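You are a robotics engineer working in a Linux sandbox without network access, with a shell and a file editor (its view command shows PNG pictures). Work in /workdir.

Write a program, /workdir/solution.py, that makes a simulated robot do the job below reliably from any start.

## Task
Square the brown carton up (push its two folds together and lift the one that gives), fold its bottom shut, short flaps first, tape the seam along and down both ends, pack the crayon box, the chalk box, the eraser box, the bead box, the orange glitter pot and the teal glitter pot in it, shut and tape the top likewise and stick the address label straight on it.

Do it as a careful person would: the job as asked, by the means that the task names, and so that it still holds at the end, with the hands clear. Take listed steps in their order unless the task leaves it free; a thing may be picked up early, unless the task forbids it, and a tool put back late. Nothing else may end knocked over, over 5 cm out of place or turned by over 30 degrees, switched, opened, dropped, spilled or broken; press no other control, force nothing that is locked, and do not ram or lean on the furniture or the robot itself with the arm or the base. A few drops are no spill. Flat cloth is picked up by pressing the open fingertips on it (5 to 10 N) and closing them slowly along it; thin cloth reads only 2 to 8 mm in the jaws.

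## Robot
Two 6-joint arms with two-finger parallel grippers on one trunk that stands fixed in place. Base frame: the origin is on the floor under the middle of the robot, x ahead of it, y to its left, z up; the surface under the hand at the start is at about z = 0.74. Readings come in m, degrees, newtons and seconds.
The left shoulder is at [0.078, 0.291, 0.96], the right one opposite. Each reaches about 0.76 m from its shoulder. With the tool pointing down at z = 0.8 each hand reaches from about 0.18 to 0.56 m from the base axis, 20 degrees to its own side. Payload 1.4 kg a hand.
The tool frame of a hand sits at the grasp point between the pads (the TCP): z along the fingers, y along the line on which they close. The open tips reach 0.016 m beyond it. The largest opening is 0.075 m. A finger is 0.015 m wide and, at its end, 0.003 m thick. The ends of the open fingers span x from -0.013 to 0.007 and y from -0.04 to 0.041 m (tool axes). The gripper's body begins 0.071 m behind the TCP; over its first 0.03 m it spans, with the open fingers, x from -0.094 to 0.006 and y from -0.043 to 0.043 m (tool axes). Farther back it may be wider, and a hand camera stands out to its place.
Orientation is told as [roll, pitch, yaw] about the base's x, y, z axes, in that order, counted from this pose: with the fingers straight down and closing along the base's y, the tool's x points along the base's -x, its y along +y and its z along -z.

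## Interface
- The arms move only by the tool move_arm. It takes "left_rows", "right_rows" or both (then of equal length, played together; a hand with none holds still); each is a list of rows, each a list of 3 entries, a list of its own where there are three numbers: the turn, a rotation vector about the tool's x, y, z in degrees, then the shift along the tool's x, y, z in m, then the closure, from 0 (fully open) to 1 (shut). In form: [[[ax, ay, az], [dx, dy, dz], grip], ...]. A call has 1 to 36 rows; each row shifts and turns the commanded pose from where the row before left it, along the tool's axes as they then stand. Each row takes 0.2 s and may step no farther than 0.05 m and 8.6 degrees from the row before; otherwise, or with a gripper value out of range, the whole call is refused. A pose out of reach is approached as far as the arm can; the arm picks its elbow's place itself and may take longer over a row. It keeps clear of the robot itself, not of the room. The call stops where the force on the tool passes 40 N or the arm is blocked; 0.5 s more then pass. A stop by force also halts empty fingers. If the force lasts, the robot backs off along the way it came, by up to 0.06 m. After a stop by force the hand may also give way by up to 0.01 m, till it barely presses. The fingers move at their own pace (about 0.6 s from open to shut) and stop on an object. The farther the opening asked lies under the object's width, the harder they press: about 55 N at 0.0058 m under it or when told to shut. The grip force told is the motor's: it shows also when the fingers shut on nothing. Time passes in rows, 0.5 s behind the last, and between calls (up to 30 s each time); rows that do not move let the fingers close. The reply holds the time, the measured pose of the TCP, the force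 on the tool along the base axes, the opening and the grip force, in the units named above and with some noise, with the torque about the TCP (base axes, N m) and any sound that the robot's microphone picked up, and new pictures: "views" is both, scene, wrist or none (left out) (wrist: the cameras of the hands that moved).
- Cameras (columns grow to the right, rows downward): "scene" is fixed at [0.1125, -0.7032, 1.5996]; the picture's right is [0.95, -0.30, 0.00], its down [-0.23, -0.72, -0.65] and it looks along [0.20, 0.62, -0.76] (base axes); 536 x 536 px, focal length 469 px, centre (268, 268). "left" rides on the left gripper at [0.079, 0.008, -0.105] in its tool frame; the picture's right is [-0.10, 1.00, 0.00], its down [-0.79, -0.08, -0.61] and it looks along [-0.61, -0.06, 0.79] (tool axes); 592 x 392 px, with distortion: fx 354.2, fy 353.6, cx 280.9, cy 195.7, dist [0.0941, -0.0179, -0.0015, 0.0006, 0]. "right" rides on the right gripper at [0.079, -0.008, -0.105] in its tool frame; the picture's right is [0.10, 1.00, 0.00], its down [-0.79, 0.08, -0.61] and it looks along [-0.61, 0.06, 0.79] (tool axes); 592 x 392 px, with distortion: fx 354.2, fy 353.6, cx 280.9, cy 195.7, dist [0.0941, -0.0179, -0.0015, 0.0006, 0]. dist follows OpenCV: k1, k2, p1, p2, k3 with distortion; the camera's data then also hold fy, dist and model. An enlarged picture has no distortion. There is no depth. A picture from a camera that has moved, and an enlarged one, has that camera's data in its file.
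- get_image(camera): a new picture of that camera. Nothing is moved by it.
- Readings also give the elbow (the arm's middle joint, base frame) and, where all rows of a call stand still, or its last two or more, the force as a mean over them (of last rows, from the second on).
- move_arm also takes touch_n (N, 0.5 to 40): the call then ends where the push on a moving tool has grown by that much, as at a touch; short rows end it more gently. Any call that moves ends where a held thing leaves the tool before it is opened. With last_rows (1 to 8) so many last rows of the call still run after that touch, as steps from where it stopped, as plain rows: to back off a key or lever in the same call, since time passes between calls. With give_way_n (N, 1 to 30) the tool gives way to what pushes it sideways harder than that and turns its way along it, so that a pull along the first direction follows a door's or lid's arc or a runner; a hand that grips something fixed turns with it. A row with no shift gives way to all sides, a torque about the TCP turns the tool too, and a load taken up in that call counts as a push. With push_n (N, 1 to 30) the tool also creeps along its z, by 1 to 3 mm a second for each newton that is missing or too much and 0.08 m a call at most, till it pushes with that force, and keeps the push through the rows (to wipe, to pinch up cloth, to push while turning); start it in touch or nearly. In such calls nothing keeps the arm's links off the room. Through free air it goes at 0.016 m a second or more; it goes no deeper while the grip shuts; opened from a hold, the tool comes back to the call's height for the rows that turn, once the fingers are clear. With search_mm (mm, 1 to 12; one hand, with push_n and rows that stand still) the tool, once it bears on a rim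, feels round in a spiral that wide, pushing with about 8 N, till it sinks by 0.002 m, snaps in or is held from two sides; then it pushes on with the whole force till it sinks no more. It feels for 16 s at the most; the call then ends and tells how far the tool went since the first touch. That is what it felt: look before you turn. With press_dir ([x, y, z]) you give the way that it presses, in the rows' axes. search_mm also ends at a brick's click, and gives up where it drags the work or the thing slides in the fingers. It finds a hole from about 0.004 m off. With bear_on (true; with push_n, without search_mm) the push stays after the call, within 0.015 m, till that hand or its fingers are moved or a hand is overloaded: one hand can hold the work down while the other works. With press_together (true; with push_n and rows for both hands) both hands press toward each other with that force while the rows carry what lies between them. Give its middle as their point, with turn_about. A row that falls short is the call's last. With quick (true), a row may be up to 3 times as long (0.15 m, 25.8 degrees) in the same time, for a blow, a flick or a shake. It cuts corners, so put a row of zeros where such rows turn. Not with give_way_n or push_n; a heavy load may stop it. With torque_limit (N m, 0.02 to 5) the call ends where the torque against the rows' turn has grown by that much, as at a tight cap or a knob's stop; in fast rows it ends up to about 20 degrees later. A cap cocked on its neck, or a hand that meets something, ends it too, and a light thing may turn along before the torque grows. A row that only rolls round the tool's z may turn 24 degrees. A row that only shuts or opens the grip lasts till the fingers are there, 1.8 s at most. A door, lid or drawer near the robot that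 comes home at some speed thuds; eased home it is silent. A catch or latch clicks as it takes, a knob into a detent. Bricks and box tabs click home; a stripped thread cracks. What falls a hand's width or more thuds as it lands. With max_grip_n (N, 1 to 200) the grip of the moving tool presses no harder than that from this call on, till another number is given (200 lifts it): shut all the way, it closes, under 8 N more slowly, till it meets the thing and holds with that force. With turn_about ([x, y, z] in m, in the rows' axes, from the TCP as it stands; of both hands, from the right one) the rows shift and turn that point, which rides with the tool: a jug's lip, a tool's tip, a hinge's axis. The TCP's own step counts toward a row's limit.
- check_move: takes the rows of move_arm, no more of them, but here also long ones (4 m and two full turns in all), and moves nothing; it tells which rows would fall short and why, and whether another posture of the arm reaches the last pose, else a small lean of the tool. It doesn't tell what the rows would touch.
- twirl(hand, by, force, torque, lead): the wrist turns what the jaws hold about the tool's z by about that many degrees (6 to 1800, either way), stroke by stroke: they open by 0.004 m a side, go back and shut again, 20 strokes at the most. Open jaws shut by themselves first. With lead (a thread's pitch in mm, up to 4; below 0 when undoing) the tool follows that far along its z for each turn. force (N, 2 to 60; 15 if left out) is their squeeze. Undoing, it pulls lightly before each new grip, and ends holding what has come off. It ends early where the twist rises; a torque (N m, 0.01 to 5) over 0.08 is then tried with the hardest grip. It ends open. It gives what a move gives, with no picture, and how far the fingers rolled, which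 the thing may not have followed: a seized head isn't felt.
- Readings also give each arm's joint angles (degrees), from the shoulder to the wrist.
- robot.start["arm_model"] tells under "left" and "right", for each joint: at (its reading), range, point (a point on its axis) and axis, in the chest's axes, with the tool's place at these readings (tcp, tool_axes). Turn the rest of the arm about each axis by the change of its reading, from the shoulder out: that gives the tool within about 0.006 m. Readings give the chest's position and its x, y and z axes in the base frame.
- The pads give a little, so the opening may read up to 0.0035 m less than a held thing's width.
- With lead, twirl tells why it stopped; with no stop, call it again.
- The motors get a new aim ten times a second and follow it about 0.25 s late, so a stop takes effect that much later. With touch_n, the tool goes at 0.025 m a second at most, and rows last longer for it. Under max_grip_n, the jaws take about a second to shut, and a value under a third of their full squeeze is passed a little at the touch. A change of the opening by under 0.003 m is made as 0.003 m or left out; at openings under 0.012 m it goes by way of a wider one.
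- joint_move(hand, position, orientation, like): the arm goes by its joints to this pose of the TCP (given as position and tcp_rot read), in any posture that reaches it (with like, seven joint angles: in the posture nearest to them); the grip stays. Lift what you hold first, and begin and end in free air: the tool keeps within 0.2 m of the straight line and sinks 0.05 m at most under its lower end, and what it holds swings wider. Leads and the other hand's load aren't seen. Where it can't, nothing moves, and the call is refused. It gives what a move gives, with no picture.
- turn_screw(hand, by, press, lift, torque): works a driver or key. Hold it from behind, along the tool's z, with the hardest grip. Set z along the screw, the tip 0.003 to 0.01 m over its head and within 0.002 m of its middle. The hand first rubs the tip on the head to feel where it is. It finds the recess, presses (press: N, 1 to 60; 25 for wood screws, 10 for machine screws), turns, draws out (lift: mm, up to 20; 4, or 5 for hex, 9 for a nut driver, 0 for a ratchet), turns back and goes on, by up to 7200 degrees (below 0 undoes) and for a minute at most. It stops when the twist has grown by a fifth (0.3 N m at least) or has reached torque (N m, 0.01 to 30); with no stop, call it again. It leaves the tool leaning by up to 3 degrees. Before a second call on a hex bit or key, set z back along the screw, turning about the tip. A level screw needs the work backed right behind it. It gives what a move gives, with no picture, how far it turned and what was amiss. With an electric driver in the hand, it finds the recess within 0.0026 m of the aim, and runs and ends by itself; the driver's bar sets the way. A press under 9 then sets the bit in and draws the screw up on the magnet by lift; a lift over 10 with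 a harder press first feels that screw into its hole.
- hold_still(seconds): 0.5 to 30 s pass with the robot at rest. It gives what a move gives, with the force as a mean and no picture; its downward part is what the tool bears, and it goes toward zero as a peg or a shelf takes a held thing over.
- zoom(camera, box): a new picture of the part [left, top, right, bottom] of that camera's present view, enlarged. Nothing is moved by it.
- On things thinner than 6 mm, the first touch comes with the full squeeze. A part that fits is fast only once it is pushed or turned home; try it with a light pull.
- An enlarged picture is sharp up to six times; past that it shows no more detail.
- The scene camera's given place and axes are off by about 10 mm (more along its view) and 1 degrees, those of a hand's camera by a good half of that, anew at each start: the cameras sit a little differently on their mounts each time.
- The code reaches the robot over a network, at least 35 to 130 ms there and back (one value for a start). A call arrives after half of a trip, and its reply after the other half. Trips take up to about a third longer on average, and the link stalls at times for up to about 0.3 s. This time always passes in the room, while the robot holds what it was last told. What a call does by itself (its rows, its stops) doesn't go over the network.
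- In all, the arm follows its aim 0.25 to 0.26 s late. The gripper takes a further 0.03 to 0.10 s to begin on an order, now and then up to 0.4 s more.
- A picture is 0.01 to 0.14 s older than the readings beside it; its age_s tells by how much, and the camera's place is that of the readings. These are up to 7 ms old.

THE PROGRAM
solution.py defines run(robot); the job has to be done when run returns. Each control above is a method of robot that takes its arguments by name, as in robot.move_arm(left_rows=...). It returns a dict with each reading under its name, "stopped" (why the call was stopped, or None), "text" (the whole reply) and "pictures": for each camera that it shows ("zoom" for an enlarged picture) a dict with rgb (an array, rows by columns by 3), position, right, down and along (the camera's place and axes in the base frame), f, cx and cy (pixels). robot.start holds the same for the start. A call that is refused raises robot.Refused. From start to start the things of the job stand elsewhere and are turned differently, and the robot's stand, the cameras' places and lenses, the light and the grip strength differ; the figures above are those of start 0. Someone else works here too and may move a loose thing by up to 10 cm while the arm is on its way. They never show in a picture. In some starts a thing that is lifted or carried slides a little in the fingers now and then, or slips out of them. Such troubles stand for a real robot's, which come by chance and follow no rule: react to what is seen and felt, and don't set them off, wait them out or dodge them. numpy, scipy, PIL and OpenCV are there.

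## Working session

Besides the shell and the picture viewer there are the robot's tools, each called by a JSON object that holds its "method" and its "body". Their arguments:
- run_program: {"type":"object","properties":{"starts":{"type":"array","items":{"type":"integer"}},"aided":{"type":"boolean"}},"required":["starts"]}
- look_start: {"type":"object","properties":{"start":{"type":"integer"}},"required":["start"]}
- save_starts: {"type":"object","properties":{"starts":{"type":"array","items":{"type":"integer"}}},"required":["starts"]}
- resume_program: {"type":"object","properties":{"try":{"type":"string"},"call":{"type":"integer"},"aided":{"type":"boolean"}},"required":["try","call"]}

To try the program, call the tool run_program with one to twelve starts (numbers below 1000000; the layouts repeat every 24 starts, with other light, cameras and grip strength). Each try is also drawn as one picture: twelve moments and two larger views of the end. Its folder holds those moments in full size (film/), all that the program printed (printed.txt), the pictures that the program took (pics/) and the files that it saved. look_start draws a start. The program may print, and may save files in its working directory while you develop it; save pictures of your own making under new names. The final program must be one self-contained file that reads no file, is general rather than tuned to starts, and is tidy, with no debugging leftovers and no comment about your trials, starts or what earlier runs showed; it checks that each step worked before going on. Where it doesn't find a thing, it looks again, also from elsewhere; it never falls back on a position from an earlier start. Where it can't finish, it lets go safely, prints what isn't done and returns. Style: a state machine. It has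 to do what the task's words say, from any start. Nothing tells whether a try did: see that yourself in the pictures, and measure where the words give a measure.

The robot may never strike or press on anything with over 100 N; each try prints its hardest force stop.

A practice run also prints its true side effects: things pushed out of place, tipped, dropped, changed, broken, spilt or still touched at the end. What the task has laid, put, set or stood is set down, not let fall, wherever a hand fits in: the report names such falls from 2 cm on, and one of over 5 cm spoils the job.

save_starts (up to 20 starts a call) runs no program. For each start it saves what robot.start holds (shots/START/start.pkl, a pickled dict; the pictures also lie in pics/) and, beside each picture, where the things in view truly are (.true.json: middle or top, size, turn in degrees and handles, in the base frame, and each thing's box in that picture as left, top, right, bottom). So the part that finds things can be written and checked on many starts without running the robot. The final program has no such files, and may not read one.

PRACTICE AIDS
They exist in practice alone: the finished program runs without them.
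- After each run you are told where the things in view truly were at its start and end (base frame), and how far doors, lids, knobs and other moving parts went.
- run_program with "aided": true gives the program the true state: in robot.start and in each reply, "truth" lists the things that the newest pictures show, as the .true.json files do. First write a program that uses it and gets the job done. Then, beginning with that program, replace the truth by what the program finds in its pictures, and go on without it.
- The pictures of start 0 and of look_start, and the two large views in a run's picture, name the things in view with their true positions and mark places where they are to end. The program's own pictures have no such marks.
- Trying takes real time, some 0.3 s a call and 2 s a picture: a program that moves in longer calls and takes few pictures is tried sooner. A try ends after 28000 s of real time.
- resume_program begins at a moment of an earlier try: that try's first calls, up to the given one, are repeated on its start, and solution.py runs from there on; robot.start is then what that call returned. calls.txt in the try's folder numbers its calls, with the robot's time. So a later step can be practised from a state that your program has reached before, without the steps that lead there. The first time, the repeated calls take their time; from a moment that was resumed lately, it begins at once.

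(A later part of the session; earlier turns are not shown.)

```bash
cd /workdir; ls runs/138_start57/pics runs/139_start57/pics; python3 dev/mont.py tmp/m.png 2 1.2 $(ls runs/139_start57/pics/*right*.png | tail -1) $(ls runs/138_start57/pics/*right*.png | tail -1); python3 - <<'EOF'
import pickle
for r in ('139','138'):
    d=pickle.load(open('/workdir/runs/%s_start57/wrist.pkl'%r,'rb')); print([t for t in d['truth'] if 'gun' in t['name']]); print({k:v for k,v in d.items() if k.startswith('right')})
EOF
```

```text
runs/138_start57/pics:
392_right.json
392_right.png

runs/139_start57/pics:
359_right.json
359_right.png
[]
{}
[{'name': 'red tape gun', 'centre': [0.643, -0.172, 1.024], 'size': [0.307, 0.125, 0.058], 'yaw': 143.0, 'tilt': 91, 'foot_top_z': [0.859, 1.19], 'handles': [[0.65, -0.178, 1.119]]}]
{}
```

View /workdir/tmp/m.png

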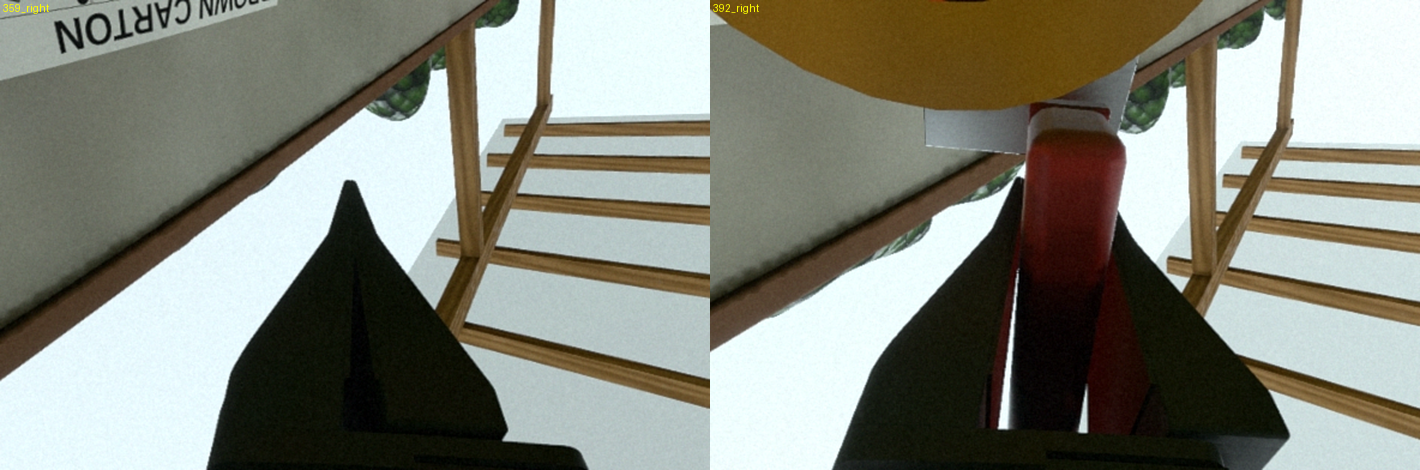

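```bash
cd /workdir; ls runs/139_start57/film; python3 -c "
import cv2
im=cv2.imread('runs/139_start57/film.png'); print(im.shape); cv2.imwrite('tmp/m.png',cv2.resize(im,None,fx=.75,fy=.75,interpolation=cv2.INTER_AREA))"
```

```text
00_528s.png
01_528s.png
02_528s.png
03_561s.png
04_561s.png
05_561s.png
06_561s.png
07_561s.png
08_561s.png
09_567s.png
10_567s.png
11_567s.png
(1000, 1280, 3)
```

View /workdir/tmp/m.png

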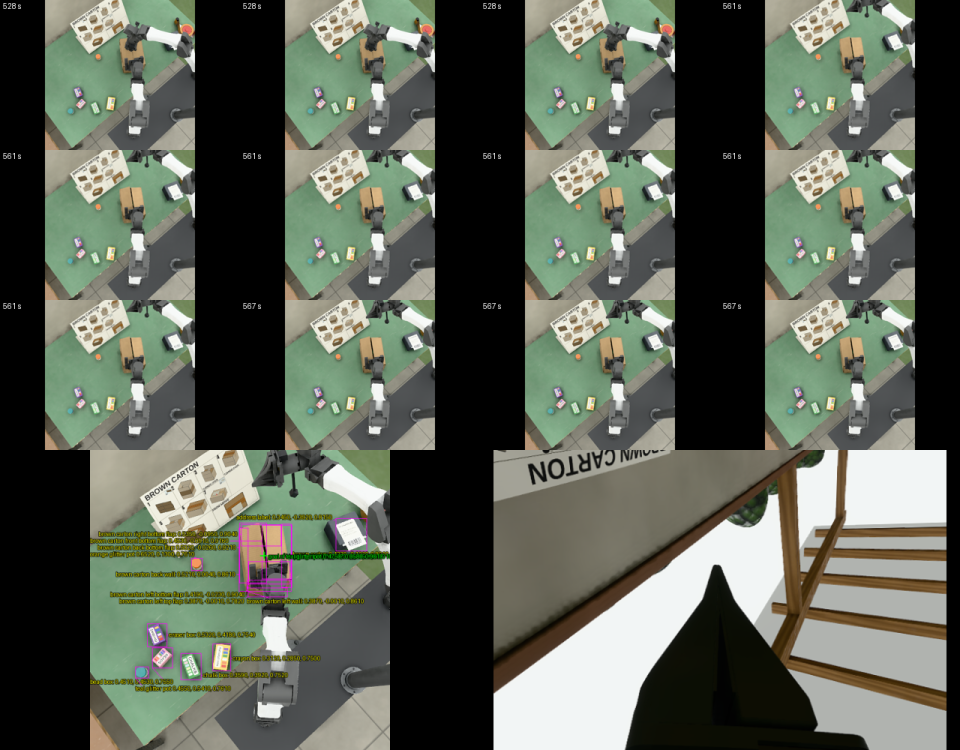

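```bash
cd /workdir; cat src/*.py > tmp/lib.py; cd dev; sed -i 's/Eyes.in_carton=lambda \*a: True;/Eyes.in_carton=lambda *a: True; Eyes.gone=lambda *a: False;/' dry.py; python3 - <<'EOF'
import pickle,numpy as np
L=pickle.load(open('/workdir/tmp/layouts.pkl','rb')); print(type(L))
EOF
(timeout 560 python3 dry.py 17 5 9 > ../tmp/d1.txt 2>&1 &) ; timeout 560 python3 dry.py 1 11 19 > ../tmp/d2.txt 2>&1; sleep 20; cut -c1-260 ../tmp/d1.txt ../tmp/d2.txt
```

```text
<class 'dict'>
L17 sim 964s cpu 77s {'make_room': 1, 'place_flat': 1, 'pack': 10, 'return_gun': 1}  TODO []
      HIT ('bottom', 'short_flaps:body.move(right=[(self.toe[-2].shifted(.012 * Z), FREE), self.toe[3]],', 'arms') -26
      HIT ('bottom', 'press_flap:body.bear("right", [(pose, force(*key)) for pose, key in zip(way[2:], ', 'arms') -4
      HIT ('top', 'pick:body.move(left=pose, speed=.06)', 'left', 'teal glitter pot') 1
      HIT ('top', 'shut:self.move(**{hand: [1] * 3}, max_grip_n=force)', 'left', 'teal glitter pot') 1
      HIT ('top', 'pick:body.move(left=pose.shifted(.06 * Z), speed=.1)', 'left', 'teal glitter pot') 1
      HIT ('top', 'draw_in:body.approach("left", tip_at(spots[0] + .02 * Z, R), 1, 0)', 'left', 'orange glitter pot') -11
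      HIT ('top', 'draw_in:body.move(left=[tip_at(spots[0], R), -4 * Z], speed=.04); arms("on", [', 'left', 'orange glitter pot') -7
      HIT ('top', 'draw_in:body.bear("left", [(tip_at(spot, R), -4 * Z) for spot in spots[1:]], v', 'left', 'orange glitter pot') -7
      HIT ('top', 'bring:self.body.travel("right", self.pose(LAYING[0], .05), pace=.7)', 'right', 'feeder') -10
L5 sim 975s cpu 97s {'make_room': 2, 'place_flat': 2, 'pack': 7, 'return_gun': 2}  TODO []
        slide 5 of 5 (-150,-90,12,150,-90,12) (113,94,76,59,44)
        slide 7 of 7 (50,80,-15,50,-80,-15) (128,128,129,129,129,129,129)
      HIT ('bottom', 'short_flaps:body.move(right=[(self.toe[-2].shifted(.012 * Z), FREE), self.toe[3]],', 'arms') -14
      HIT ('top', 'left_flap:body.move(left=[(closure(.02), FREE)] * 2 + [self.turn[6], drawn_back(', 'left', 'stand') -12
      HIT ('top', 'left_flap:body.move(left=[(closure(.02), FREE)] * 2 + [self.turn[6], drawn_back(', 'arms') -12
      HIT ('top', 'left_flap:body.move(right=(self.pin[1], -6 * Z), speed=.04); arms("flat")', 'arms') -12
      HIT ('top', 'left_flap:body.move(right=-13 * Z); dbg("pinned")', 'arms') -12
      HIT ('top', 'bring:self.body.travel("right", self.pose(LAYING[0], .05), pace=.7)', 'right', 'feeder') -8
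L9 sim 1003s cpu 95s {'make_room': 3, 'place_flat': 2, 'pack': 7, 'return_gun': 2}  TODO []
        slide 6 of 6 (-150,-90,12,150,-90,12) (128,110,92,74,58,44)
        slide 5 of 5 (50,80,-15,50,-80,-15) (129,129,129,129,129)
      HIT ('bottom', 'short_flaps:body.move(right=[(self.toe[-2].shifted(.012 * Z), FREE), self.toe[3]],', 'arms') -14
      HIT ('top', 'left_flap:body.move(left=[(closure(.02), FREE)] * 2 + [self.turn[6], drawn_back(', 'left', 'stand') -12
      HIT ('top', 'left_flap:body.move(left=[(closure(.02), FREE)] * 2 + [self.turn[6], drawn_back(', 'arms') -12
      HIT ('top', 'left_flap:body.move(right=(self.pin[1], -6 * Z), speed=.04); arms("flat")', 'arms') -12
      HIT ('top', 'left_flap:body.move(right=-13 * Z); dbg("pinned")', 'arms') -12
L1 sim 986s cpu 89s {'make_room': 3, 'place_flat': 2, 'pack': 7, 'return_gun': 2}  TODO []
        slide 8 of 8 (-80,90,12,80,-90,12) (96,95,85,77,70,59,45,35)
        slide 3 of 3 (50,80,-15,50,-80,-15) (129,129,129)
      HIT ('bottom', 'short_flaps:body.move(right=[(self.toe[-2].shifted(.012 * Z), FREE), self.toe[3]],', 'arms') -14
      HIT ('top', 'left_flap:body.move(left=[(closure(.02), FREE)] * 2 + [self.turn[6], drawn_back(', 'left', 'stand') -12
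      HIT ('top', 'left_flap:body.move(left=[(closure(.02), FREE)] * 2 + [self.turn[6], drawn_back(', 'arms') -12
      HIT ('top', 'left_flap:body.move(right=(self.pin[1], -6 * Z), speed=.04); arms("flat")', 'arms') -12
      HIT ('top', 'left_flap:body.move(right=-13 * Z); dbg("pinned")', 'arms') -12
      HIT ('top', 'bring:self.body.travel("right", self.pose(LAYING[0], .05), pace=.7)', 'right', 'feeder') -9
L11 sim 940s cpu 80s {'make_room': 2, 'place_flat': 1, 'pack': 8, 'return_gun': 1}  TODO []
      HIT ('bottom', 'short_flaps:body.move(right=[(self.toe[-2].shifted(.012 * Z), FREE), self.toe[3]],', 'arms') -14
      HIT ('top', 'pick:body.move(left=pose, speed=.06)', 'left', 'teal glitter pot') 2
      HIT ('top', 'shut:self.move(**{hand: [1] * 3}, max_grip_n=force)', 'left', 'teal glitter pot') 2
      HIT ('top', 'left_flap:body.move(left=[(closure(.02), FREE)] * 2 + [self.turn[6], drawn_back(', 'left', 'stand') -12
      HIT ('top', 'left_flap:body.move(left=[(closure(.02), FREE)] * 2 + [self.turn[6], drawn_back(', 'arms') -12
      HIT ('top', 'left_flap:body.move(right=(self.pin[1], -6 * Z), speed=.04); arms("flat")', 'arms') -12
      HIT ('top', 'left_flap:body.move(right=-13 * Z); dbg("pinned")', 'arms') -12
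L19 sim 958s cpu 86s {'make_room': 4, 'place_flat': 2, 'pack': 6, 'return_gun': 1}  TODO []
        slide 10 of 10 (-150,90,12,150,90,12) (127,127,127,128,128,128,128,128,129,129)
      HIT ('bottom', 'short_flaps:body.move(right=[(self.toe[-2].shifted(.012 * Z), FREE), self.toe[3]],', 'arms') -14
      HIT ('top', 'left_flap:body.move(left=[(closure(.02), FREE)] * 2 + [self.turn[6], drawn_back(', 'left', 'stand') -12
      HIT ('top', 'left_flap:body.move(left=[(closure(.02), FREE)] * 2 + [self.turn[6], drawn_back(', 'arms') -12
      HIT ('top', 'left_flap:body.move(right=(self.pin[1], -6 * Z), speed=.04); arms("flat")', 'arms') -12
      HIT ('top', 'left_flap:body.move(right=-13 * Z); dbg("pinned")', 'arms') -12
      HIT ('top', 'begin:self.body.approach("right", self.pose(wall - .03, -LEG, -15), None, 0)', 'right', 'card') 2
      HIT ('top', 'bring:self.body.travel("right", self.pose(LAYING[0], .05), pace=.7)', 'right', 'feeder') -8
```

```bash
cd /workdir; sed -i 's/drive(job, (), 2)/drive(job, (), 4)/' dev/y1.py; sed -i 's/turn=7, pack=6,/turn=7, pack=8,/' dev/devlib.py; dev/b.sh dev/y1.py
```

```text
(no output)
```

{"method": "run_program", "body": {"starts": [73,76,79,82,83,87,88,89,90,92,94,95], "aided": true}}

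```text
start 73: the program ran to its end; ended at 2031 s after 1108 calls; force stops 1, the hardest at 40 N; side effects: mailing label is still touched; picture: runs/140_start73/film.png
truly, at the start (base frame, m): brown carton middle [0.44, 0.002, 0.742], turned -26.0 degrees; crayon box middle [0.404, 0.368, 0.75], turned -170.0 degrees; brown carton inside top [0.423, -0.033, 0.818], turned -26.0 degrees; chalk box middle [0.745, 0.254, 0.752], turned -130.0 degrees; eraser box middle [0.515, 0.347, 0.754], turned -71.0 degrees; bead box middle [0.466, 0.203, 0.755], turned 23.0 degrees; orange glitter pot middle [0.365, 0.236, 0.761], turned -97.0 degrees; teal glitter pot middle [0.307, 0.358, 0.761], turned 37.0 degrees; address label middle [0.484, -0.483, 0.815], turned -86.0 degrees; brown carton left bottom flap middle [0.378, -0.056, 0.748], turned to 0.0 degrees (shut 90.0, open 0.0); brown carton front bottom flap middle [0.403, -0.073, 0.742], turned to 0.0 degrees (shut 90.0, open 0.0); brown carton left wall middle [0.413, 0.016, 0.748], turned to 2.0 degrees (shut 90.0, open 0.0); brown carton left top flap middle [0.448, 0.087, 0.748], turned to 0.0 degrees (shut 90.0, open 0.0); brown carton back bottom flap middle [0.538, -0.139, 0.751], turned to 0.0 degrees (shut 90.0, open 0.0); brown carton front top flap middle [0.477, 0.078, 0.742], turned to 0.0 degrees (shut 90.0, open 0.0); red tape gun middle [0.483, -0.25, 0.769], turned -2.0 degrees
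truly, at the end (base frame, m): brown carton middle [0.44, -0.112, 0.787], turned 141.0 degrees; address label middle [0.1, -0.632, 0.879], turned -62.0 degrees; red tape gun middle [0.268, -0.637, 0.769], turned 34.0 degrees; label feeder middle [0.51, -0.481, 0.777], turned -86.0 degrees
truly, parts that move: brown carton left bottom flap turns from 90 (shut) to 0 (open) degrees: 0 at the start, -0.1 to 105.5 on the way, 89.7 at the end; brown carton front bottom flap turns from 90 (shut) to 0 (open) degrees: 0 at the start, -1.4 to 90.3 on the way, 90 at the end; brown carton left wall turns from 90 (shut) to 0 (open) degrees: 2 at the start, 2 to 128.6 on the way, 87.6 at the end; brown carton left top flap turns from 90 (shut) to 0 (open) degrees: 0 at the start, -2.9 to 108.6 on the way, 90 at the end; brown carton back bottom flap turns from 90 (shut) to 0 (open) degrees: 0 at the start, -6.5 to 90.3 on the way, 90 at the end; brown carton front top flap turns from 90 (shut) to 0 (open) degrees: 0 at the start, 0 to 90.3 on the way, 90.2 at the end; brown carton back top flap turns from 90 (shut) to 0 (open) degrees: 0 at the start, -0.4 to 90.3 on the way, 90.3 at the end; brown carton back wall turns from 90 (shut) to 0 (open) degrees: 178 at the start, 51.4 to 178 on the way, 92.4 at the end
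label: stopped in row 2 (right hand): the force on the tool passed its limit at 40 N (the readings are from
label: the feeder is not to be seen
label: the feeder is not to be seen
label: the feeder is not to be seen
loop ('label', 2)
state label todo 2

start 76: the program ran to its end; ended at 1613 s after 866 calls; force stops 0; side effects: none; picture: runs/140_start76/film.png
truly, at the start (base frame, m): brown carton middle [0.461, 0.031, 0.742], turned -108.0 degrees; crayon box middle [0.526, 0.485, 0.75], turned -61.0 degrees; brown carton inside top [0.423, 0.043, 0.818], turned -108.0 degrees; chalk box middle [0.666, 0.34, 0.752], turned -46.0 degrees; eraser box middle [0.505, 0.237, 0.754], turned -136.0 degrees; bead box middle [0.605, 0.2, 0.755], turned 74.0 degrees; orange glitter pot middle [0.409, 0.222, 0.761], turned -4.0 degrees; teal glitter pot middle [0.52, 0.334, 0.761], turned 72.0 degrees; address label middle [0.372, -0.466, 0.815], turned -71.0 degrees; brown carton back bottom flap middle [0.335, -0.086, 0.751], turned to 0.0 degrees (shut 90.0, open 0.0); brown carton front bottom flap middle [0.381, 0.057, 0.742], turned to 0.0 degrees (shut 90.0, open 0.0); brown carton back wall middle [0.415, -0.112, 0.751], turned to 178.0 degrees (shut 90.0, open 0.0); brown carton left bottom flap middle [0.394, 0.084, 0.748], turned to 0.0 degrees (shut 90.0, open 0.0); brown carton left wall middle [0.47, 0.059, 0.748], turned to 2.0 degrees (shut 90.0, open 0.0); brown carton back top flap middle [0.495, -0.138, 0.751], turned to 0.0 degrees (shut 90.0, open 0.0); brown carton front top flap middle [0.541, 0.005, 0.742], turned to 0.0 degrees (shut 90.0, open 0.0)
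truly, at the end (base frame, m): brown carton middle [0.437, -0.128, 0.787], turned 149.0 degrees; crayon box middle [0.505, -0.107, 0.757], turned -30.0 degrees; brown carton inside top [0.476, -0.062, 0.748], turned 149.0 degrees; chalk box middle [0.536, -0.057, 0.759], turned -26.0 degrees; eraser box middle [0.51, -0.111, 0.781], turned 152.0 degrees; bead box middle [0.543, -0.06, 0.786], turned -23.0 degrees; orange glitter pot middle [0.386, -0.046, 0.768], turned -28.0 degrees; teal glitter pot middle [0.421, 0.0, 0.768], turned 29.0 degrees; address label middle [0.372, -0.466, 0.815], turned -71.0 degrees; brown carton back wall middle [0.51, 0.007, 0.787], turned to 92.3 degrees (shut 90.0, open 0.0); brown carton front top flap middle [0.437, -0.128, 0.871], turned to 1.0 degrees (shut 90.0, open 0.0); brown carton back bottom flap middle [0.49, -0.026, 0.742], turned to 90.0 degrees (shut 90.0, open 0.0); brown carton front bottom flap middle [0.456, -0.095, 0.742], turned to 90.0 degrees (shut 90.0, open 0.0); brown carton back top flap middle [0.51, 0.007, 0.871], turned to 0.4 degrees (shut 90.0, open 0.0); brown carton left bottom flap middle [0.532, -0.097, 0.745], turned to 89.7 degrees (shut 90.0, open 0.0); brown carton left wall middle [0.565, -0.115, 0.787], turned to 87.7 degrees (shut 90.0, open 0.0)
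truly, parts that move: brown carton back bottom flap turns from 90 (shut) to 0 (open) degrees: 0 at the start, -4.7 to 90.3 on the way, 90 at the end; brown carton front bottom flap turns from 90 (shut) to 0 (open) degrees: 0 at the start, -1.2 to 90.3 on the way, 90 at the end; brown carton back wall turns from 90 (shut) to 0 (open) degrees: 178 at the start, 49.9 to 178 on the way, 92.3 at the end; brown carton left bottom flap turns from 90 (shut) to 0 (open) degrees: 0 at the start, -0.1 to 102.1 on the way, 89.7 at the end; brown carton left wall turns from 90 (shut) to 0 (open) degrees: 2 at the start, 2 to 130.1 on the way, 87.7 at the end; brown carton back top flap turns from 90 (shut) to 0 (open) degrees: 0 at the start, -0.1 to 5.1 on the way, 0.4 at the end; brown carton front top flap turns from 90 (shut) to 0 (open) degrees: 0 at the start, 0 to 1.7 on the way, 1 at the end; brown carton left top flap turns from 90 (shut) to 0 (open) degrees: 0 at the start, -2.3 to 22.2 on the way, 22.2 at the end
loop ('centre', 3)
state centre todo 3

start 79: the program ran to its end; ended at 612 s after 369 calls; force stops 0; side effects: none; picture: runs/140_start79/film.png
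truly, at the start (base frame, m): brown carton middle [0.514, 0.111, 0.742], turned -87.0 degrees; crayon box middle [0.58, 0.316, 0.75], turned 96.0 degrees; chalk box middle [0.539, 0.462, 0.752], turned -57.0 degrees; eraser box middle [0.657, 0.217, 0.754], turned -85.0 degrees; bead box middle [0.454, 0.309, 0.755], turned 95.0 degrees; orange glitter pot middle [0.365, 0.376, 0.761], turned -142.0 degrees; teal glitter pot middle [0.731, 0.396, 0.761], turned 64.0 degrees; brown carton back bottom flap middle [0.439, -0.043, 0.751], turned to 0.0 degrees (shut 90.0, open 0.0); brown carton right bottom flap middle [0.445, -0.073, 0.744], turned to -0.0 degrees (shut 90.0, open 0.0); brown carton left bottom flap middle [0.433, 0.137, 0.748], turned to 0.0 degrees (shut 90.0, open 0.0); brown carton front bottom flap middle [0.431, 0.106, 0.742], turned to 0.0 degrees (shut 90.0, open 0.0); brown carton left wall middle [0.513, 0.141, 0.748], turned to 2.0 degrees (shut 90.0, open 0.0); brown carton back wall middle [0.523, -0.039, 0.751], turned to 178.0 degrees (shut 90.0, open 0.0); red tape gun middle [0.484, -0.213, 0.769], turned 9.0 degrees; brown carton left top flap middle [0.592, 0.146, 0.748], turned to 0.0 degrees (shut 90.0, open 0.0); brown carton front top flap middle [0.598, 0.116, 0.742], turned to 0.0 degrees (shut 90.0, open 0.0)
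truly, at the end (base frame, m): brown carton middle [0.514, 0.111, 0.742], turned -87.0 degrees; crayon box middle [0.58, 0.316, 0.75], turned 96.0 degrees; brown carton inside top [0.475, 0.109, 0.819], turned -87.0 degrees; chalk box middle [0.539, 0.462, 0.752], turned -57.0 degrees; eraser box middle [0.657, 0.217, 0.754], turned -85.0 degrees; bead box middle [0.454, 0.309, 0.755], turned 95.0 degrees; teal glitter pot middle [0.731, 0.396, 0.761], turned 64.0 degrees; address label middle [0.458, -0.418, 0.815], turned -70.0 degrees; label feeder middle [0.482, -0.409, 0.777], turned -70.0 degrees
truly, parts that move: brown carton back bottom flap turns from 90 (shut) to 0 (open) degrees: 0 at the start, 0 to 0 on the way, 0 at the end; brown carton right bottom flap turns from 90 (shut) to 0 (open) degrees: -0 at the start, -0 to -0 on the way, -0 at the end; brown carton left bottom flap turns from 90 (shut) to 0 (open) degrees: 0 at the start, 0 to 0 on the way, 0 at the end; brown carton front bottom flap turns from 90 (shut) to 0 (open) degrees: 0 at the start, 0 to 0 on the way, 0 at the end; brown carton left wall turns from 90 (shut) to 0 (open) degrees: 2 at the start, 2 to 2 on the way, 2 at the end; brown carton back wall turns from 90 (shut) to 0 (open) degrees: 178 at the start, 178 to 178 on the way, 178 at the end; brown carton left top flap turns from 90 (shut) to 0 (open) degrees: 0 at the start, 0 to 0 on the way, 0 at the end; brown carton front top flap turns from 90 (shut) to 0 (open) degrees: 0 at the start, 0 to 0 on the way, 0 at the end
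loop ('calibrate', 10)
state calibrate todo 10

start 82: the program ran to its end; ended at 256 s after 181 calls; force stops 0; side effects: none; picture: runs/140_start82/film.png
truly, at the start (base frame, m): brown carton middle [0.479, -0.036, 0.742], turned -124.0 degrees; crayon box middle [0.583, 0.32, 0.75], turned 55.0 degrees; brown carton inside top [0.446, -0.015, 0.818], turned -124.0 degrees; chalk box middle [0.424, 0.419, 0.752], turned -169.0 degrees; eraser box middle [0.308, 0.052, 0.754], turned 178.0 degrees; bead box middle [0.37, 0.155, 0.755], turned 73.0 degrees; orange glitter pot middle [0.582, 0.17, 0.761], turned 123.0 degrees; teal glitter pot middle [0.346, 0.318, 0.761], turned 37.0 degrees; address label middle [0.411, -0.507, 0.815], turned -78.0 degrees; brown carton back bottom flap middle [0.326, -0.115, 0.751], turned to 0.0 degrees (shut 90.0, open 0.0); brown carton back wall middle [0.396, -0.161, 0.751], turned to 178.0 degrees (shut 90.0, open 0.0); brown carton front bottom flap middle [0.409, 0.01, 0.742], turned to 0.0 degrees (shut 90.0, open 0.0); brown carton left bottom flap middle [0.429, 0.033, 0.748], turned to 0.0 degrees (shut 90.0, open 0.0); brown carton left wall middle [0.495, -0.011, 0.748], turned to 2.0 degrees (shut 90.0, open 0.0); brown carton back top flap middle [0.466, -0.208, 0.751], turned to 0.0 degrees (shut 90.0, open 0.0); brown carton front top flap middle [0.549, -0.083, 0.742], turned to 0.0 degrees (shut 90.0, open 0.0)
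truly, at the end (base frame, m): brown carton middle [0.475, -0.035, 0.742], turned -125.0 degrees; crayon box middle [0.583, 0.32, 0.75], turned 55.0 degrees; brown carton inside top [0.443, -0.012, 0.818], turned -125.0 degrees; chalk box middle [0.424, 0.419, 0.752], turned -169.0 degrees; eraser box middle [0.308, 0.052, 0.754], turned 178.0 degrees; bead box middle [0.37, 0.155, 0.755], turned 73.0 degrees; orange glitter pot middle [0.582, 0.17, 0.761], turned 123.0 degrees; teal glitter pot middle [0.346, 0.318, 0.761], turned 37.0 degrees; address label middle [0.411, -0.507, 0.815], turned -78.0 degrees; red tape gun middle [0.278, -0.444, 0.769], turned 49.0 degrees; label feeder middle [0.436, -0.501, 0.777], turned -78.0 degrees
truly, parts that move: brown carton back bottom flap turns from 90 (shut) to 0 (open) degrees: 0 at the start, 0 to 0.4 on the way, 0.4 at the end; brown carton back wall turns from 90 (shut) to 0 (open) degrees: 178 at the start, 178 to 178 on the way, 178 at the end; brown carton front bottom flap turns from 90 (shut) to 0 (open) degrees: 0 at the start, 0 to 0.1 on the way, 0.1 at the end; brown carton left bottom flap turns from 90 (shut) to 0 (open) degrees: 0 at the start, 0 to 0.2 on the way, 0.2 at the end; brown carton left wall turns from 90 (shut) to 0 (open) degrees: 2 at the start, 2 to 2 on the way, 2 at the end; brown carton back top flap turns from 90 (shut) to 0 (open) degrees: 0 at the start, -0.6 to 0 on the way, -0.3 at the end; brown carton front top flap turns from 90 (shut) to 0 (open) degrees: 0 at the start, 0 to 0 on the way, 0 at the end; brown carton left top flap turns from 90 (shut) to 0 (open) degrees: 0 at the start, -0.7 to 0 on the way, -0.7 at the end
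make_room: left hand out of reach, approached as far as the arm can: row 2 (row 2: the arm would meet the robot
make_room: left hand out of reach, approached as far as the arm can: row 2 (row 2: the arm would meet the robot
make_room: left hand out of reach, approached as far as the arm can: row 2 (row 2: the arm would meet the robot
make_room: left hand out of reach, approached as far as the arm can: row 2 (row 2: the arm would meet the robot
make_room: left hand out of reach, approached as far as the arm can: row 2 (row 2: the arm would meet the robot
state make_room todo 11

start 83: the program ran to its end; ended at 984 s after 480 calls; force stops 0; side effects: none; picture: runs/140_start83/film.png
truly, at the start (base frame, m): brown carton middle [0.503, 0.026, 0.742], turned -91.0 degrees; crayon box middle [0.52, 0.219, 0.75], turned -169.0 degrees; brown carton inside top [0.463, 0.026, 0.818], turned -91.0 degrees; chalk box middle [0.577, 0.345, 0.752], turned 80.0 degrees; eraser box middle [0.742, 0.299, 0.754], turned -5.0 degrees; bead box middle [0.739, 0.138, 0.755], turned -77.0 degrees; orange glitter pot middle [0.4, 0.392, 0.761], turned 123.0 degrees; teal glitter pot middle [0.654, 0.186, 0.761], turned 140.0 degrees; address label middle [0.608, -0.517, 0.815], turned -61.0 degrees; brown carton back bottom flap middle [0.416, -0.123, 0.751], turned to 0.0 degrees (shut 90.0, open 0.0); brown carton front bottom flap middle [0.419, 0.027, 0.742], turned to 0.0 degrees (shut 90.0, open 0.0); brown carton left bottom flap middle [0.423, 0.057, 0.748], turned to 0.0 degrees (shut 90.0, open 0.0); brown carton back wall middle [0.5, -0.124, 0.751], turned to 178.0 degrees (shut 90.0, open 0.0); brown carton left wall middle [0.503,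 0.056, 0.748], turned to 2.0 degrees (shut 90.0, open 0.0); brown carton back top flap middle [0.584, -0.126, 0.751], turned to 0.0 degrees (shut 90.0, open 0.0); brown carton front top flap middle [0.586, 0.024, 0.742], turned to 0.0 degrees (shut 90.0, open 0.0)
truly, at the end (base frame, m): brown carton middle [0.649, 0.052, 0.787], turned -122.0 degrees; crayon box middle [0.475, 0.299, 0.75], turned 179.0 degrees; brown carton inside top [0.583, 0.092, 0.748], turned -122.0 degrees; chalk box middle [0.577, 0.345, 0.752], turned 80.0 degrees; eraser box middle [0.742, 0.299, 0.754], turned -5.0 degrees; bead box middle [0.739, 0.138, 0.755], turned -77.0 degrees; orange glitter pot middle [0.4, 0.392, 0.761], turned 123.0 degrees; teal glitter pot middle [0.633, 0.302, 0.761], turned 149.0 degrees; address label middle [0.608, -0.517, 0.815], turned -61.0 degrees; red tape gun middle [0.37, -0.608, 0.769], turned 50.0 degrees
truly, parts that move: brown carton back bottom flap turns from 90 (shut) to 0 (open) degrees: 0 at the start, -7.5 to 90.3 on the way, 89.9 at the end; brown carton front bottom flap turns from 90 (shut) to 0 (open) degrees: 0 at the start, -1 to 90.3 on the way, 89.9 at the end; brown carton left bottom flap turns from 90 (shut) to 0 (open) degrees: 0 at the start, -0.1 to 104.1 on the way, 89.7 at the end; brown carton back wall turns from 90 (shut) to 0 (open) degrees: 178 at the start, 50.5 to 178 on the way, 92.3 at the end; brown carton left wall turns from 90 (shut) to 0 (open) degrees: 2 at the start, 2 to 129.5 on the way, 87.7 at the end; brown carton back top flap turns from 90 (shut) to 0 (open) degrees: 0 at the start, -1.4 to 2.7 on the way, -1.4 at the end; brown carton front top flap turns from 90 (shut) to 0 (open) degrees: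 0 at the start, -1.3 to 1.3 on the way, -0.2 at the end; brown carton left top flap turns from 90 (shut) to 0 (open) degrees: 0 at the start, -1.4 to 1.9 on the way, 0.5 at the end
turn: the flap is not between the jaws
centre: the carton cannot be slid
centre: the carton cannot be slid
loop ('centre', 9)
state centre todo 9

start 87: the program ran to its end; ended at 2275 s after 1198 calls; force stops 0; side effects: none; picture: runs/140_start87/film.png
truly, at the start (base frame, m): brown carton middle [0.486, 0.097, 0.742], turned -68.0 degrees; crayon box middle [0.431, 0.292, 0.75], turned 148.0 degrees; brown carton inside top [0.449, 0.082, 0.818], turned -68.0 degrees; chalk box middle [0.42, 0.403, 0.752], turned 29.0 degrees; eraser box middle [0.698, 0.063, 0.754], turned -58.0 degrees; bead box middle [0.679, 0.424, 0.755], turned -85.0 degrees; orange glitter pot middle [0.713, 0.181, 0.761], turned -163.0 degrees; teal glitter pot middle [0.614, 0.332, 0.761], turned 126.0 degrees; address label middle [0.467, -0.446, 0.815], turned -110.0 degrees; brown carton front bottom flap middle [0.408, 0.065, 0.742], turned to 0.0 degrees (shut 90.0, open 0.0); brown carton left bottom flap middle [0.401, 0.095, 0.748], turned to 0.0 degrees (shut 90.0, open 0.0); brown carton back bottom flap middle [0.466, -0.073, 0.751], turned to 0.0 degrees (shut 90.0, open 0.0); brown carton right bottom flap middle [0.481, -0.1, 0.744], turned to -0.0 degrees (shut 90.0, open 0.0); brown carton left wall middle [0.474, 0.125, 0.748], turned to 2.0 degrees (shut 90.0, open 0.0); brown carton back wall middle [0.543, -0.041, 0.751], turned to 178.0 degrees (shut 90.0, open 0.0); red tape gun middle [0.527, -0.244, 0.769], turned 1.0 degrees
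truly, at the end (base frame, m): brown carton middle [0.445, -0.129, 0.787], turned 154.0 degrees; crayon box middle [0.505, -0.104, 0.757], turned 155.0 degrees; eraser box middle [0.513, -0.11, 0.781], turned -34.0 degrees; address label middle [0.467, -0.446, 0.815], turned -110.0 degrees; red tape gun middle [0.322, -0.631, 0.769], turned 34.0 degrees; label feeder middle [0.492, -0.455, 0.777], turned -110.0 degrees
truly, parts that move: brown carton front bottom flap turns from 90 (shut) to 0 (open) degrees: 0 at the start, -1.5 to 90.3 on the way, 90 at the end; brown carton left bottom flap turns from 90 (shut) to 0 (open) degrees: 0 at the start, 0 to 107.4 on the way, 89.7 at the end; brown carton back bottom flap turns from 90 (shut) to 0 (open) degrees: 0 at the start, -6.9 to 90.3 on the way, 90 at the end; brown carton right bottom flap turns from 90 (shut) to 0 (open) degrees: -0 at the start, -2.3 to 115.1 on the way, 89.7 at the end; brown carton left wall turns from 90 (shut) to 0 (open) degrees: 2 at the start, 2 to 128.5 on the way, 87.4 at the end; brown carton back wall turns from 90 (shut) to 0 (open) degrees: 178 at the start, 51.5 to 178 on the way, 92.6 at the end; brown carton left top flap turns from 90 (shut) to 0 (open) degrees: 0 at the start, -4.2 to 110.5 on the way, 85.2 at the end; brown carton front top flap turns from 90 (shut) to 0 (open) degrees: 0 at the start, 0 to 7.3 on the way, 0.3 at the end
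pack: the eraser box is not held
pack: stopped in row 1 (left hand): the held thing left the tool; the commanded pose is now the measured o
fold: left hand out of reach, approached as far as the arm can: row 1 (row 1: the arm would meet the other
fold: left hand out of reach, approached as far as the arm can: row 1 (row 1: the arm would meet the other
fold: left hand out of reach, approached as far as the arm can: row 2 (row 2: the arm would meet the other
state review todo 3

start 88: the program ran to its end; ended at 2284 s after 1135 calls; force stops 0; side effects: none; picture: runs/140_start88/film.png
truly, at the start (base frame, m): brown carton middle [0.345, 0.017, 0.742], turned -96.0 degrees; crayon box middle [0.506, 0.321, 0.75], turned 95.0 degrees; brown carton inside top [0.305, 0.022, 0.818], turned -96.0 degrees; chalk box middle [0.357, 0.242, 0.752], turned 77.0 degrees; eraser box middle [0.561, 0.165, 0.754], turned -72.0 degrees; bead box middle [0.257, 0.306, 0.755], turned -120.0 degrees; orange glitter pot middle [0.463, 0.174, 0.761], turned -20.0 degrees; teal glitter pot middle [0.28, 0.187, 0.761], turned 75.0 degrees; address label middle [0.312, -0.519, 0.815], turned -82.0 degrees; brown carton back bottom flap middle [0.245, -0.122, 0.751], turned to 0.0 degrees (shut 90.0, open 0.0); brown carton back wall middle [0.328, -0.132, 0.751], turned to 178.0 degrees (shut 90.0, open 0.0); brown carton front bottom flap middle [0.261, 0.027, 0.742], turned to 0.0 degrees (shut 90.0, open 0.0); brown carton left bottom flap middle [0.268, 0.056, 0.748], turned to 0.0 degrees (shut 90.0, open 0.0); brown carton left wall middle [0.348, 0.047, 0.748], turned to 2.0 degrees (shut 90.0, open 0.0); brown carton back top flap middle [0.412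, -0.141, 0.751], turned to 0.0 degrees (shut 90.0, open 0.0); brown carton front top flap middle [0.428, 0.008, 0.742], turned to 0.0 degrees (shut 90.0, open 0.0)
truly, at the end (base frame, m): brown carton middle [0.411, -0.102, 0.787], turned 135.0 degrees; address label middle [0.444, -0.067, 0.835], turned -138.0 degrees; label feeder middle [0.338, -0.515, 0.777], turned -82.0 degrees; red tape gun middle [0.5, -0.525, 0.769], turned -101.0 degrees
truly, parts that move: brown carton back bottom flap turns from 90 (shut) to 0 (open) degrees: 0 at the start, -5.9 to 90.3 on the way, 90 at the end; brown carton back wall turns from 90 (shut) to 0 (open) degrees: 178 at the start, 50.9 to 178 on the way, 92.6 at the end; brown carton front bottom flap turns from 90 (shut) to 0 (open) degrees: 0 at the start, -1 to 90.3 on the way, 90 at the end; brown carton left bottom flap turns from 90 (shut) to 0 (open) degrees: 0 at the start, 0 to 107.5 on the way, 89.7 at the end; brown carton left wall turns from 90 (shut) to 0 (open) degrees: 2 at the start, 2 to 129.1 on the way, 87.4 at the end; brown carton back top flap turns from 90 (shut) to 0 (open) degrees: 0 at the start, -0.1 to 90.3 on the way, 90.2 at the end; brown carton front top flap turns from 90 (shut) to 0 (open) degrees: 0 at the start, -1.6 to 90.3 on the way, 90.2 at the end; brown carton left top flap turns from 90 (shut) to 0 (open) degrees: 0 at the start, -4.3 to 106 on the way, 89.9 at the end
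return_gun: the carton is not as expected
return_gun: the carton is not as expected
return_gun: the carton is not as expected
return_gun: the carton is not as expected
loop ('return_gun', 1)
state return_gun todo 1

start 89: the program ran to its end; ended at 2032 s after 1084 calls; force stops 0; side effects: none; picture: runs/140_start89/film.png
truly, at the start (base frame, m): brown carton middle [0.477, 0.149, 0.742], turned -80.0 degrees; crayon box middle [0.633, 0.484, 0.75], turned -71.0 degrees; brown carton inside top [0.438, 0.142, 0.818], turned -80.0 degrees; chalk box middle [0.479, 0.43, 0.752], turned 157.0 degrees; eraser box middle [0.731, 0.28, 0.754], turned -61.0 degrees; bead box middle [0.498, 0.554, 0.755], turned 47.0 degrees; orange glitter pot middle [0.759, 0.502, 0.761], turned -142.0 degrees; teal glitter pot middle [0.58, 0.362, 0.761], turned -72.0 degrees; address label middle [0.518, -0.378, 0.815], turned -65.0 degrees; brown carton back bottom flap middle [0.422, -0.014, 0.751], turned to 0.0 degrees (shut 90.0, open 0.0); brown carton right bottom flap middle [0.431, -0.043, 0.744], turned to -0.0 degrees (shut 90.0, open 0.0); brown carton left bottom flap middle [0.393, 0.164, 0.748], turned to 0.0 degrees (shut 90.0, open 0.0); brown carton front bottom flap middle [0.395, 0.134, 0.742], turned to 0.0 degrees (shut 90.0, open 0.0); brown carton left wall middle [0.472, 0.178, 0.748], turned to 2.0 degrees (shut 90.0, open 0.0); brown carton back wall middle [0.504, 0.001, 0.751], turned to 178.0 degrees (shut 90.0, open 0.0); brown carton left top flap middle [0.551, 0.193, 0.748], turned to 0.0 degrees (shut 90.0, open 0.0)
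truly, at the end (base frame, m): brown carton middle [0.462, -0.1, 0.787], turned 160.0 degrees; address label middle [0.476, -0.049, 0.835], turned 71.0 degrees
truly, parts that move: brown carton back bottom flap turns from 90 (shut) to 0 (open) degrees: 0 at the start, -5.4 to 90.3 on the way, 90 at the end; brown carton right bottom flap turns from 90 (shut) to 0 (open) degrees: -0 at the start, -2.4 to 111.3 on the way, 89.7 at the end; brown carton left bottom flap turns from 90 (shut) to 0 (open) degrees: 0 at the start, 0 to 105.5 on the way, 89.7 at the end; brown carton front bottom flap turns from 90 (shut) to 0 (open) degrees: 0 at the start, -1.7 to 90.3 on the way, 90 at the end; brown carton left wall turns from 90 (shut) to 0 (open) degrees: 2 at the start, 2 to 128.9 on the way, 87.5 at the end; brown carton back wall turns from 90 (shut) to 0 (open) degrees: 178 at the start, 51.1 to 178 on the way, 92.5 at the end; brown carton left top flap turns from 90 (shut) to 0 (open) degrees: 0 at the start, -3.6 to 110.4 on the way, 89.8 at the end; brown carton back top flap turns from 90 (shut) to 0 (open) degrees: 0 at the start, -0.1 to 90.3 on the way, 90.1 at the end
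state None todo 1

start 90: the program ran to its end; ended at 702 s after 368 calls; force stops 4, the hardest at 42 N; side effects: none; picture: runs/140_start90/film.png
truly, at the start (base frame, m): brown carton middle [0.464, 0.15, 0.742], turned -8.0 degrees; crayon box middle [0.468, 0.338, 0.75], turned -11.0 degrees; brown carton inside top [0.458, 0.111, 0.818], turned -8.0 degrees; chalk box middle [0.468, 0.459, 0.752], turned -4.0 degrees; eraser box middle [0.6, 0.408, 0.754], turned 75.0 degrees; bead box middle [0.555, 0.532, 0.755], turned -163.0 degrees; orange glitter pot middle [0.695, 0.482, 0.761], turned -119.0 degrees; teal glitter pot middle [0.341, 0.496, 0.761], turned -155.0 degrees; address label middle [0.447, -0.364, 0.815], turned -122.0 degrees; brown carton left bottom flap middle [0.423, 0.075, 0.748], turned to 0.0 degrees (shut 90.0, open 0.0); brown carton front bottom flap middle [0.452, 0.067, 0.742], turned to 0.0 degrees (shut 90.0, open 0.0); brown carton left top flap middle [0.445, 0.234, 0.748], turned to 0.0 degrees (shut 90.0, open 0.0); brown carton left wall middle [0.434, 0.154, 0.748], turned to 2.0 degrees (shut 90.0, open 0.0); brown carton front top flap middle [0.476, 0.233, 0.742], turned to 0.0 degrees (shut 90.0, open 0.0); brown carton back bottom flap middle [0.601, 0.046, 0.751], turned to 0.0 degrees (shut 90.0, open 0.0); brown carton back wall middle [0.612, 0.129, 0.751], turned to 178.0 degrees (shut 90.0, open 0.0)
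truly, at the end (base frame, m): brown carton middle [0.446, -0.163, 0.861], turned -14.0 degrees; crayon box middle [0.443, 0.563, 0.75], turned 4.0 degrees; brown carton inside top [0.464, -0.088, 0.901], turned -14.0 degrees; chalk box middle [0.468, 0.459, 0.752], turned -4.0 degrees; eraser box middle [0.6, 0.408, 0.754], turned 75.0 degrees; bead box middle [0.555, 0.532, 0.755], turned -163.0 degrees; orange glitter pot middle [0.695, 0.482, 0.761], turned -119.0 degrees; teal glitter pot middle [0.341, 0.496, 0.761], turned -155.0 degrees; address label middle [0.448, -0.363, 0.815], turned -122.0 degrees; red tape gun middle [0.322, -0.57, 0.769], turned 35.0 degrees; label feeder middle [0.47, -0.377, 0.777], turned -122.0 degrees
truly, parts that move: brown carton left bottom flap turns from 90 (shut) to 0 (open) degrees: 0 at the start, -0.2 to 106.5 on the way, 85 at the end; brown carton front bottom flap turns from 90 (shut) to 0 (open) degrees: 0 at the start, -1.1 to 1.2 on the way, -1.1 at the end; brown carton left top flap turns from 90 (shut) to 0 (open) degrees: 0 at the start, 0 to 2.1 on the way, 0.7 at the end; brown carton left wall turns from 90 (shut) to 0 (open) degrees: 2 at the start, 2 to 128.8 on the way, 87.4 at the end; brown carton front top flap turns from 90 (shut) to 0 (open) degrees: 0 at the start, -0.1 to 0.1 on the way, 0.1 at the end; brown carton back bottom flap turns from 90 (shut) to 0 (open) degrees: 0 at the start, -4.7 to 90.3 on the way, 51.1 at the end; brown carton back wall turns from 90 (shut) to 0 (open) degrees: 178 at the start, 51.2 to 178 on the way, 92.6 at the end; brown carton back top flap turns from 90 (shut) to 0 (open) degrees: 0 at the start, -0.7 to 1 on the way, 0.9 at the end
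fold: left hand out of reach, approached as far as the arm can: row 1 (row 1: the arm would meet the other
centre: stopped in row 5 (right hand): the force on the tool passed its limit at 40 N (the readings are from
centre: stopped in row 4 (right hand): the force on the tool passed its limit at 40 N (the readings are from
centre: stopped in row 4 (right hand): the force on the tool passed its limit at 42 N (the readings are from
centre: stopped in row 5 (right hand): the force on the tool passed its limit at 40 N (the readings are from
state centre todo 10

start 92: the program ran to its end; ended at 1506 s after 778 calls; force stops 0; side effects: none; picture: runs/140_start92/film.png
truly, at the start (base frame, m): brown carton middle [0.449, 0.183, 0.742], turned -94.0 degrees; crayon box middle [0.656, 0.129, 0.75], turned -149.0 degrees; brown carton inside top [0.41, 0.186, 0.818], turned -94.0 degrees; chalk box middle [0.447, 0.497, 0.752], turned 168.0 degrees; eraser box middle [0.711, 0.475, 0.754], turned 12.0 degrees; bead box middle [0.717, 0.337, 0.755], turned -44.0 degrees; orange glitter pot middle [0.597, 0.428, 0.761], turned 89.0 degrees; teal glitter pot middle [0.428, 0.37, 0.761], turned -137.0 degrees; address label middle [0.55, -0.353, 0.815], turned -74.0 degrees; brown carton back bottom flap middle [0.355, 0.039, 0.751], turned to 0.0 degrees (shut 90.0, open 0.0); brown carton back wall middle [0.439, 0.033, 0.751], turned to 178.0 degrees (shut 90.0, open 0.0); brown carton left bottom flap middle [0.372, 0.219, 0.748], turned to 0.0 degrees (shut 90.0, open 0.0); brown carton front bottom flap middle [0.366, 0.189, 0.742], turned to 0.0 degrees (shut 90.0, open 0.0); brown carton left wall middle [0.451, 0.213, 0.748], turned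 to 2.0 degrees (shut 90.0, open 0.0); brown carton back top flap middle [0.522, 0.028, 0.751], turned to 0.0 degrees (shut 90.0, open 0.0); red tape gun middle [0.478, -0.164, 0.769], turned 2.0 degrees
truly, at the end (base frame, m): brown carton middle [0.442, -0.13, 0.787], turned 153.0 degrees; crayon box middle [0.506, -0.111, 0.757], turned 157.0 degrees; brown carton inside top [0.477, -0.062, 0.748], turned 153.0 degrees; chalk box middle [0.526, -0.057, 0.759], turned 163.0 degrees; eraser box middle [0.515, -0.117, 0.781], turned -34.0 degrees; bead box middle [0.548, -0.061, 0.786], turned -21.0 degrees; orange glitter pot middle [0.597, 0.428, 0.761], turned 89.0 degrees; teal glitter pot middle [0.428, 0.403, 0.761], turned -151.0 degrees; address label middle [0.55, -0.353, 0.815], turned -74.0 degrees; brown carton back wall middle [0.511, 0.008, 0.787], turned to 91.0 degrees (shut 90.0, open 0.0); brown carton front top flap middle [0.442, -0.129, 0.871], turned to 0.8 degrees (shut 90.0, open 0.0); brown carton back bottom flap middle [0.493, -0.026, 0.742], turned to 90.0 degrees (shut 90.0, open 0.0); brown carton front bottom flap middle [0.46, -0.096, 0.742], turned to 90.0 degrees (shut 90.0, open 0.0); brown carton back top flap middle [0.511, 0.008, 0.871], turned to 0.3 degrees (shut 90.0, open 0.0); brown carton left bottom flap middle [0.537, -0.093, 0.745], turned to 89.7 degrees (shut 90.0, open 0.0); brown carton left wall middle [0.571, -0.11, 0.787], turned to 89.0 degrees (shut 90.0, open 0.0)
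truly, parts that move: brown carton back bottom flap turns from 90 (shut) to 0 (open) degrees: 0 at the start, -4.4 to 90.3 on the way, 90 at the end; brown carton back wall turns from 90 (shut) to 0 (open) degrees: 178 at the start, 51.3 to 178 on the way, 91 at the end; brown carton left bottom flap turns from 90 (shut) to 0 (open) degrees: 0 at the start, 0 to 106.7 on the way, 89.7 at the end; brown carton front bottom flap turns from 90 (shut) to 0 (open) degrees: 0 at the start, -0.5 to 90.3 on the way, 90 at the end; brown carton left wall turns from 90 (shut) to 0 (open) degrees: 2 at the start, 2 to 128.7 on the way, 89 at the end; brown carton back top flap turns from 90 (shut) to 0 (open) degrees: 0 at the start, 0 to 4.2 on the way, 0.3 at the end; brown carton left top flap turns from 90 (shut) to 0 (open) degrees: 0 at the start, -4 to 0.9 on the way, -1.1 at the end; brown carton front top flap turns from 90 (shut) to 0 (open) degrees: 0 at the start, 0 to 1.4 on the way, 0.8 at the end
loop ('centre', 5)
state centre todo 5

start 94: the program ran to its end; ended at 2310 s after 1159 calls; force stops 0; side effects: none; picture: runs/140_start94/film.png
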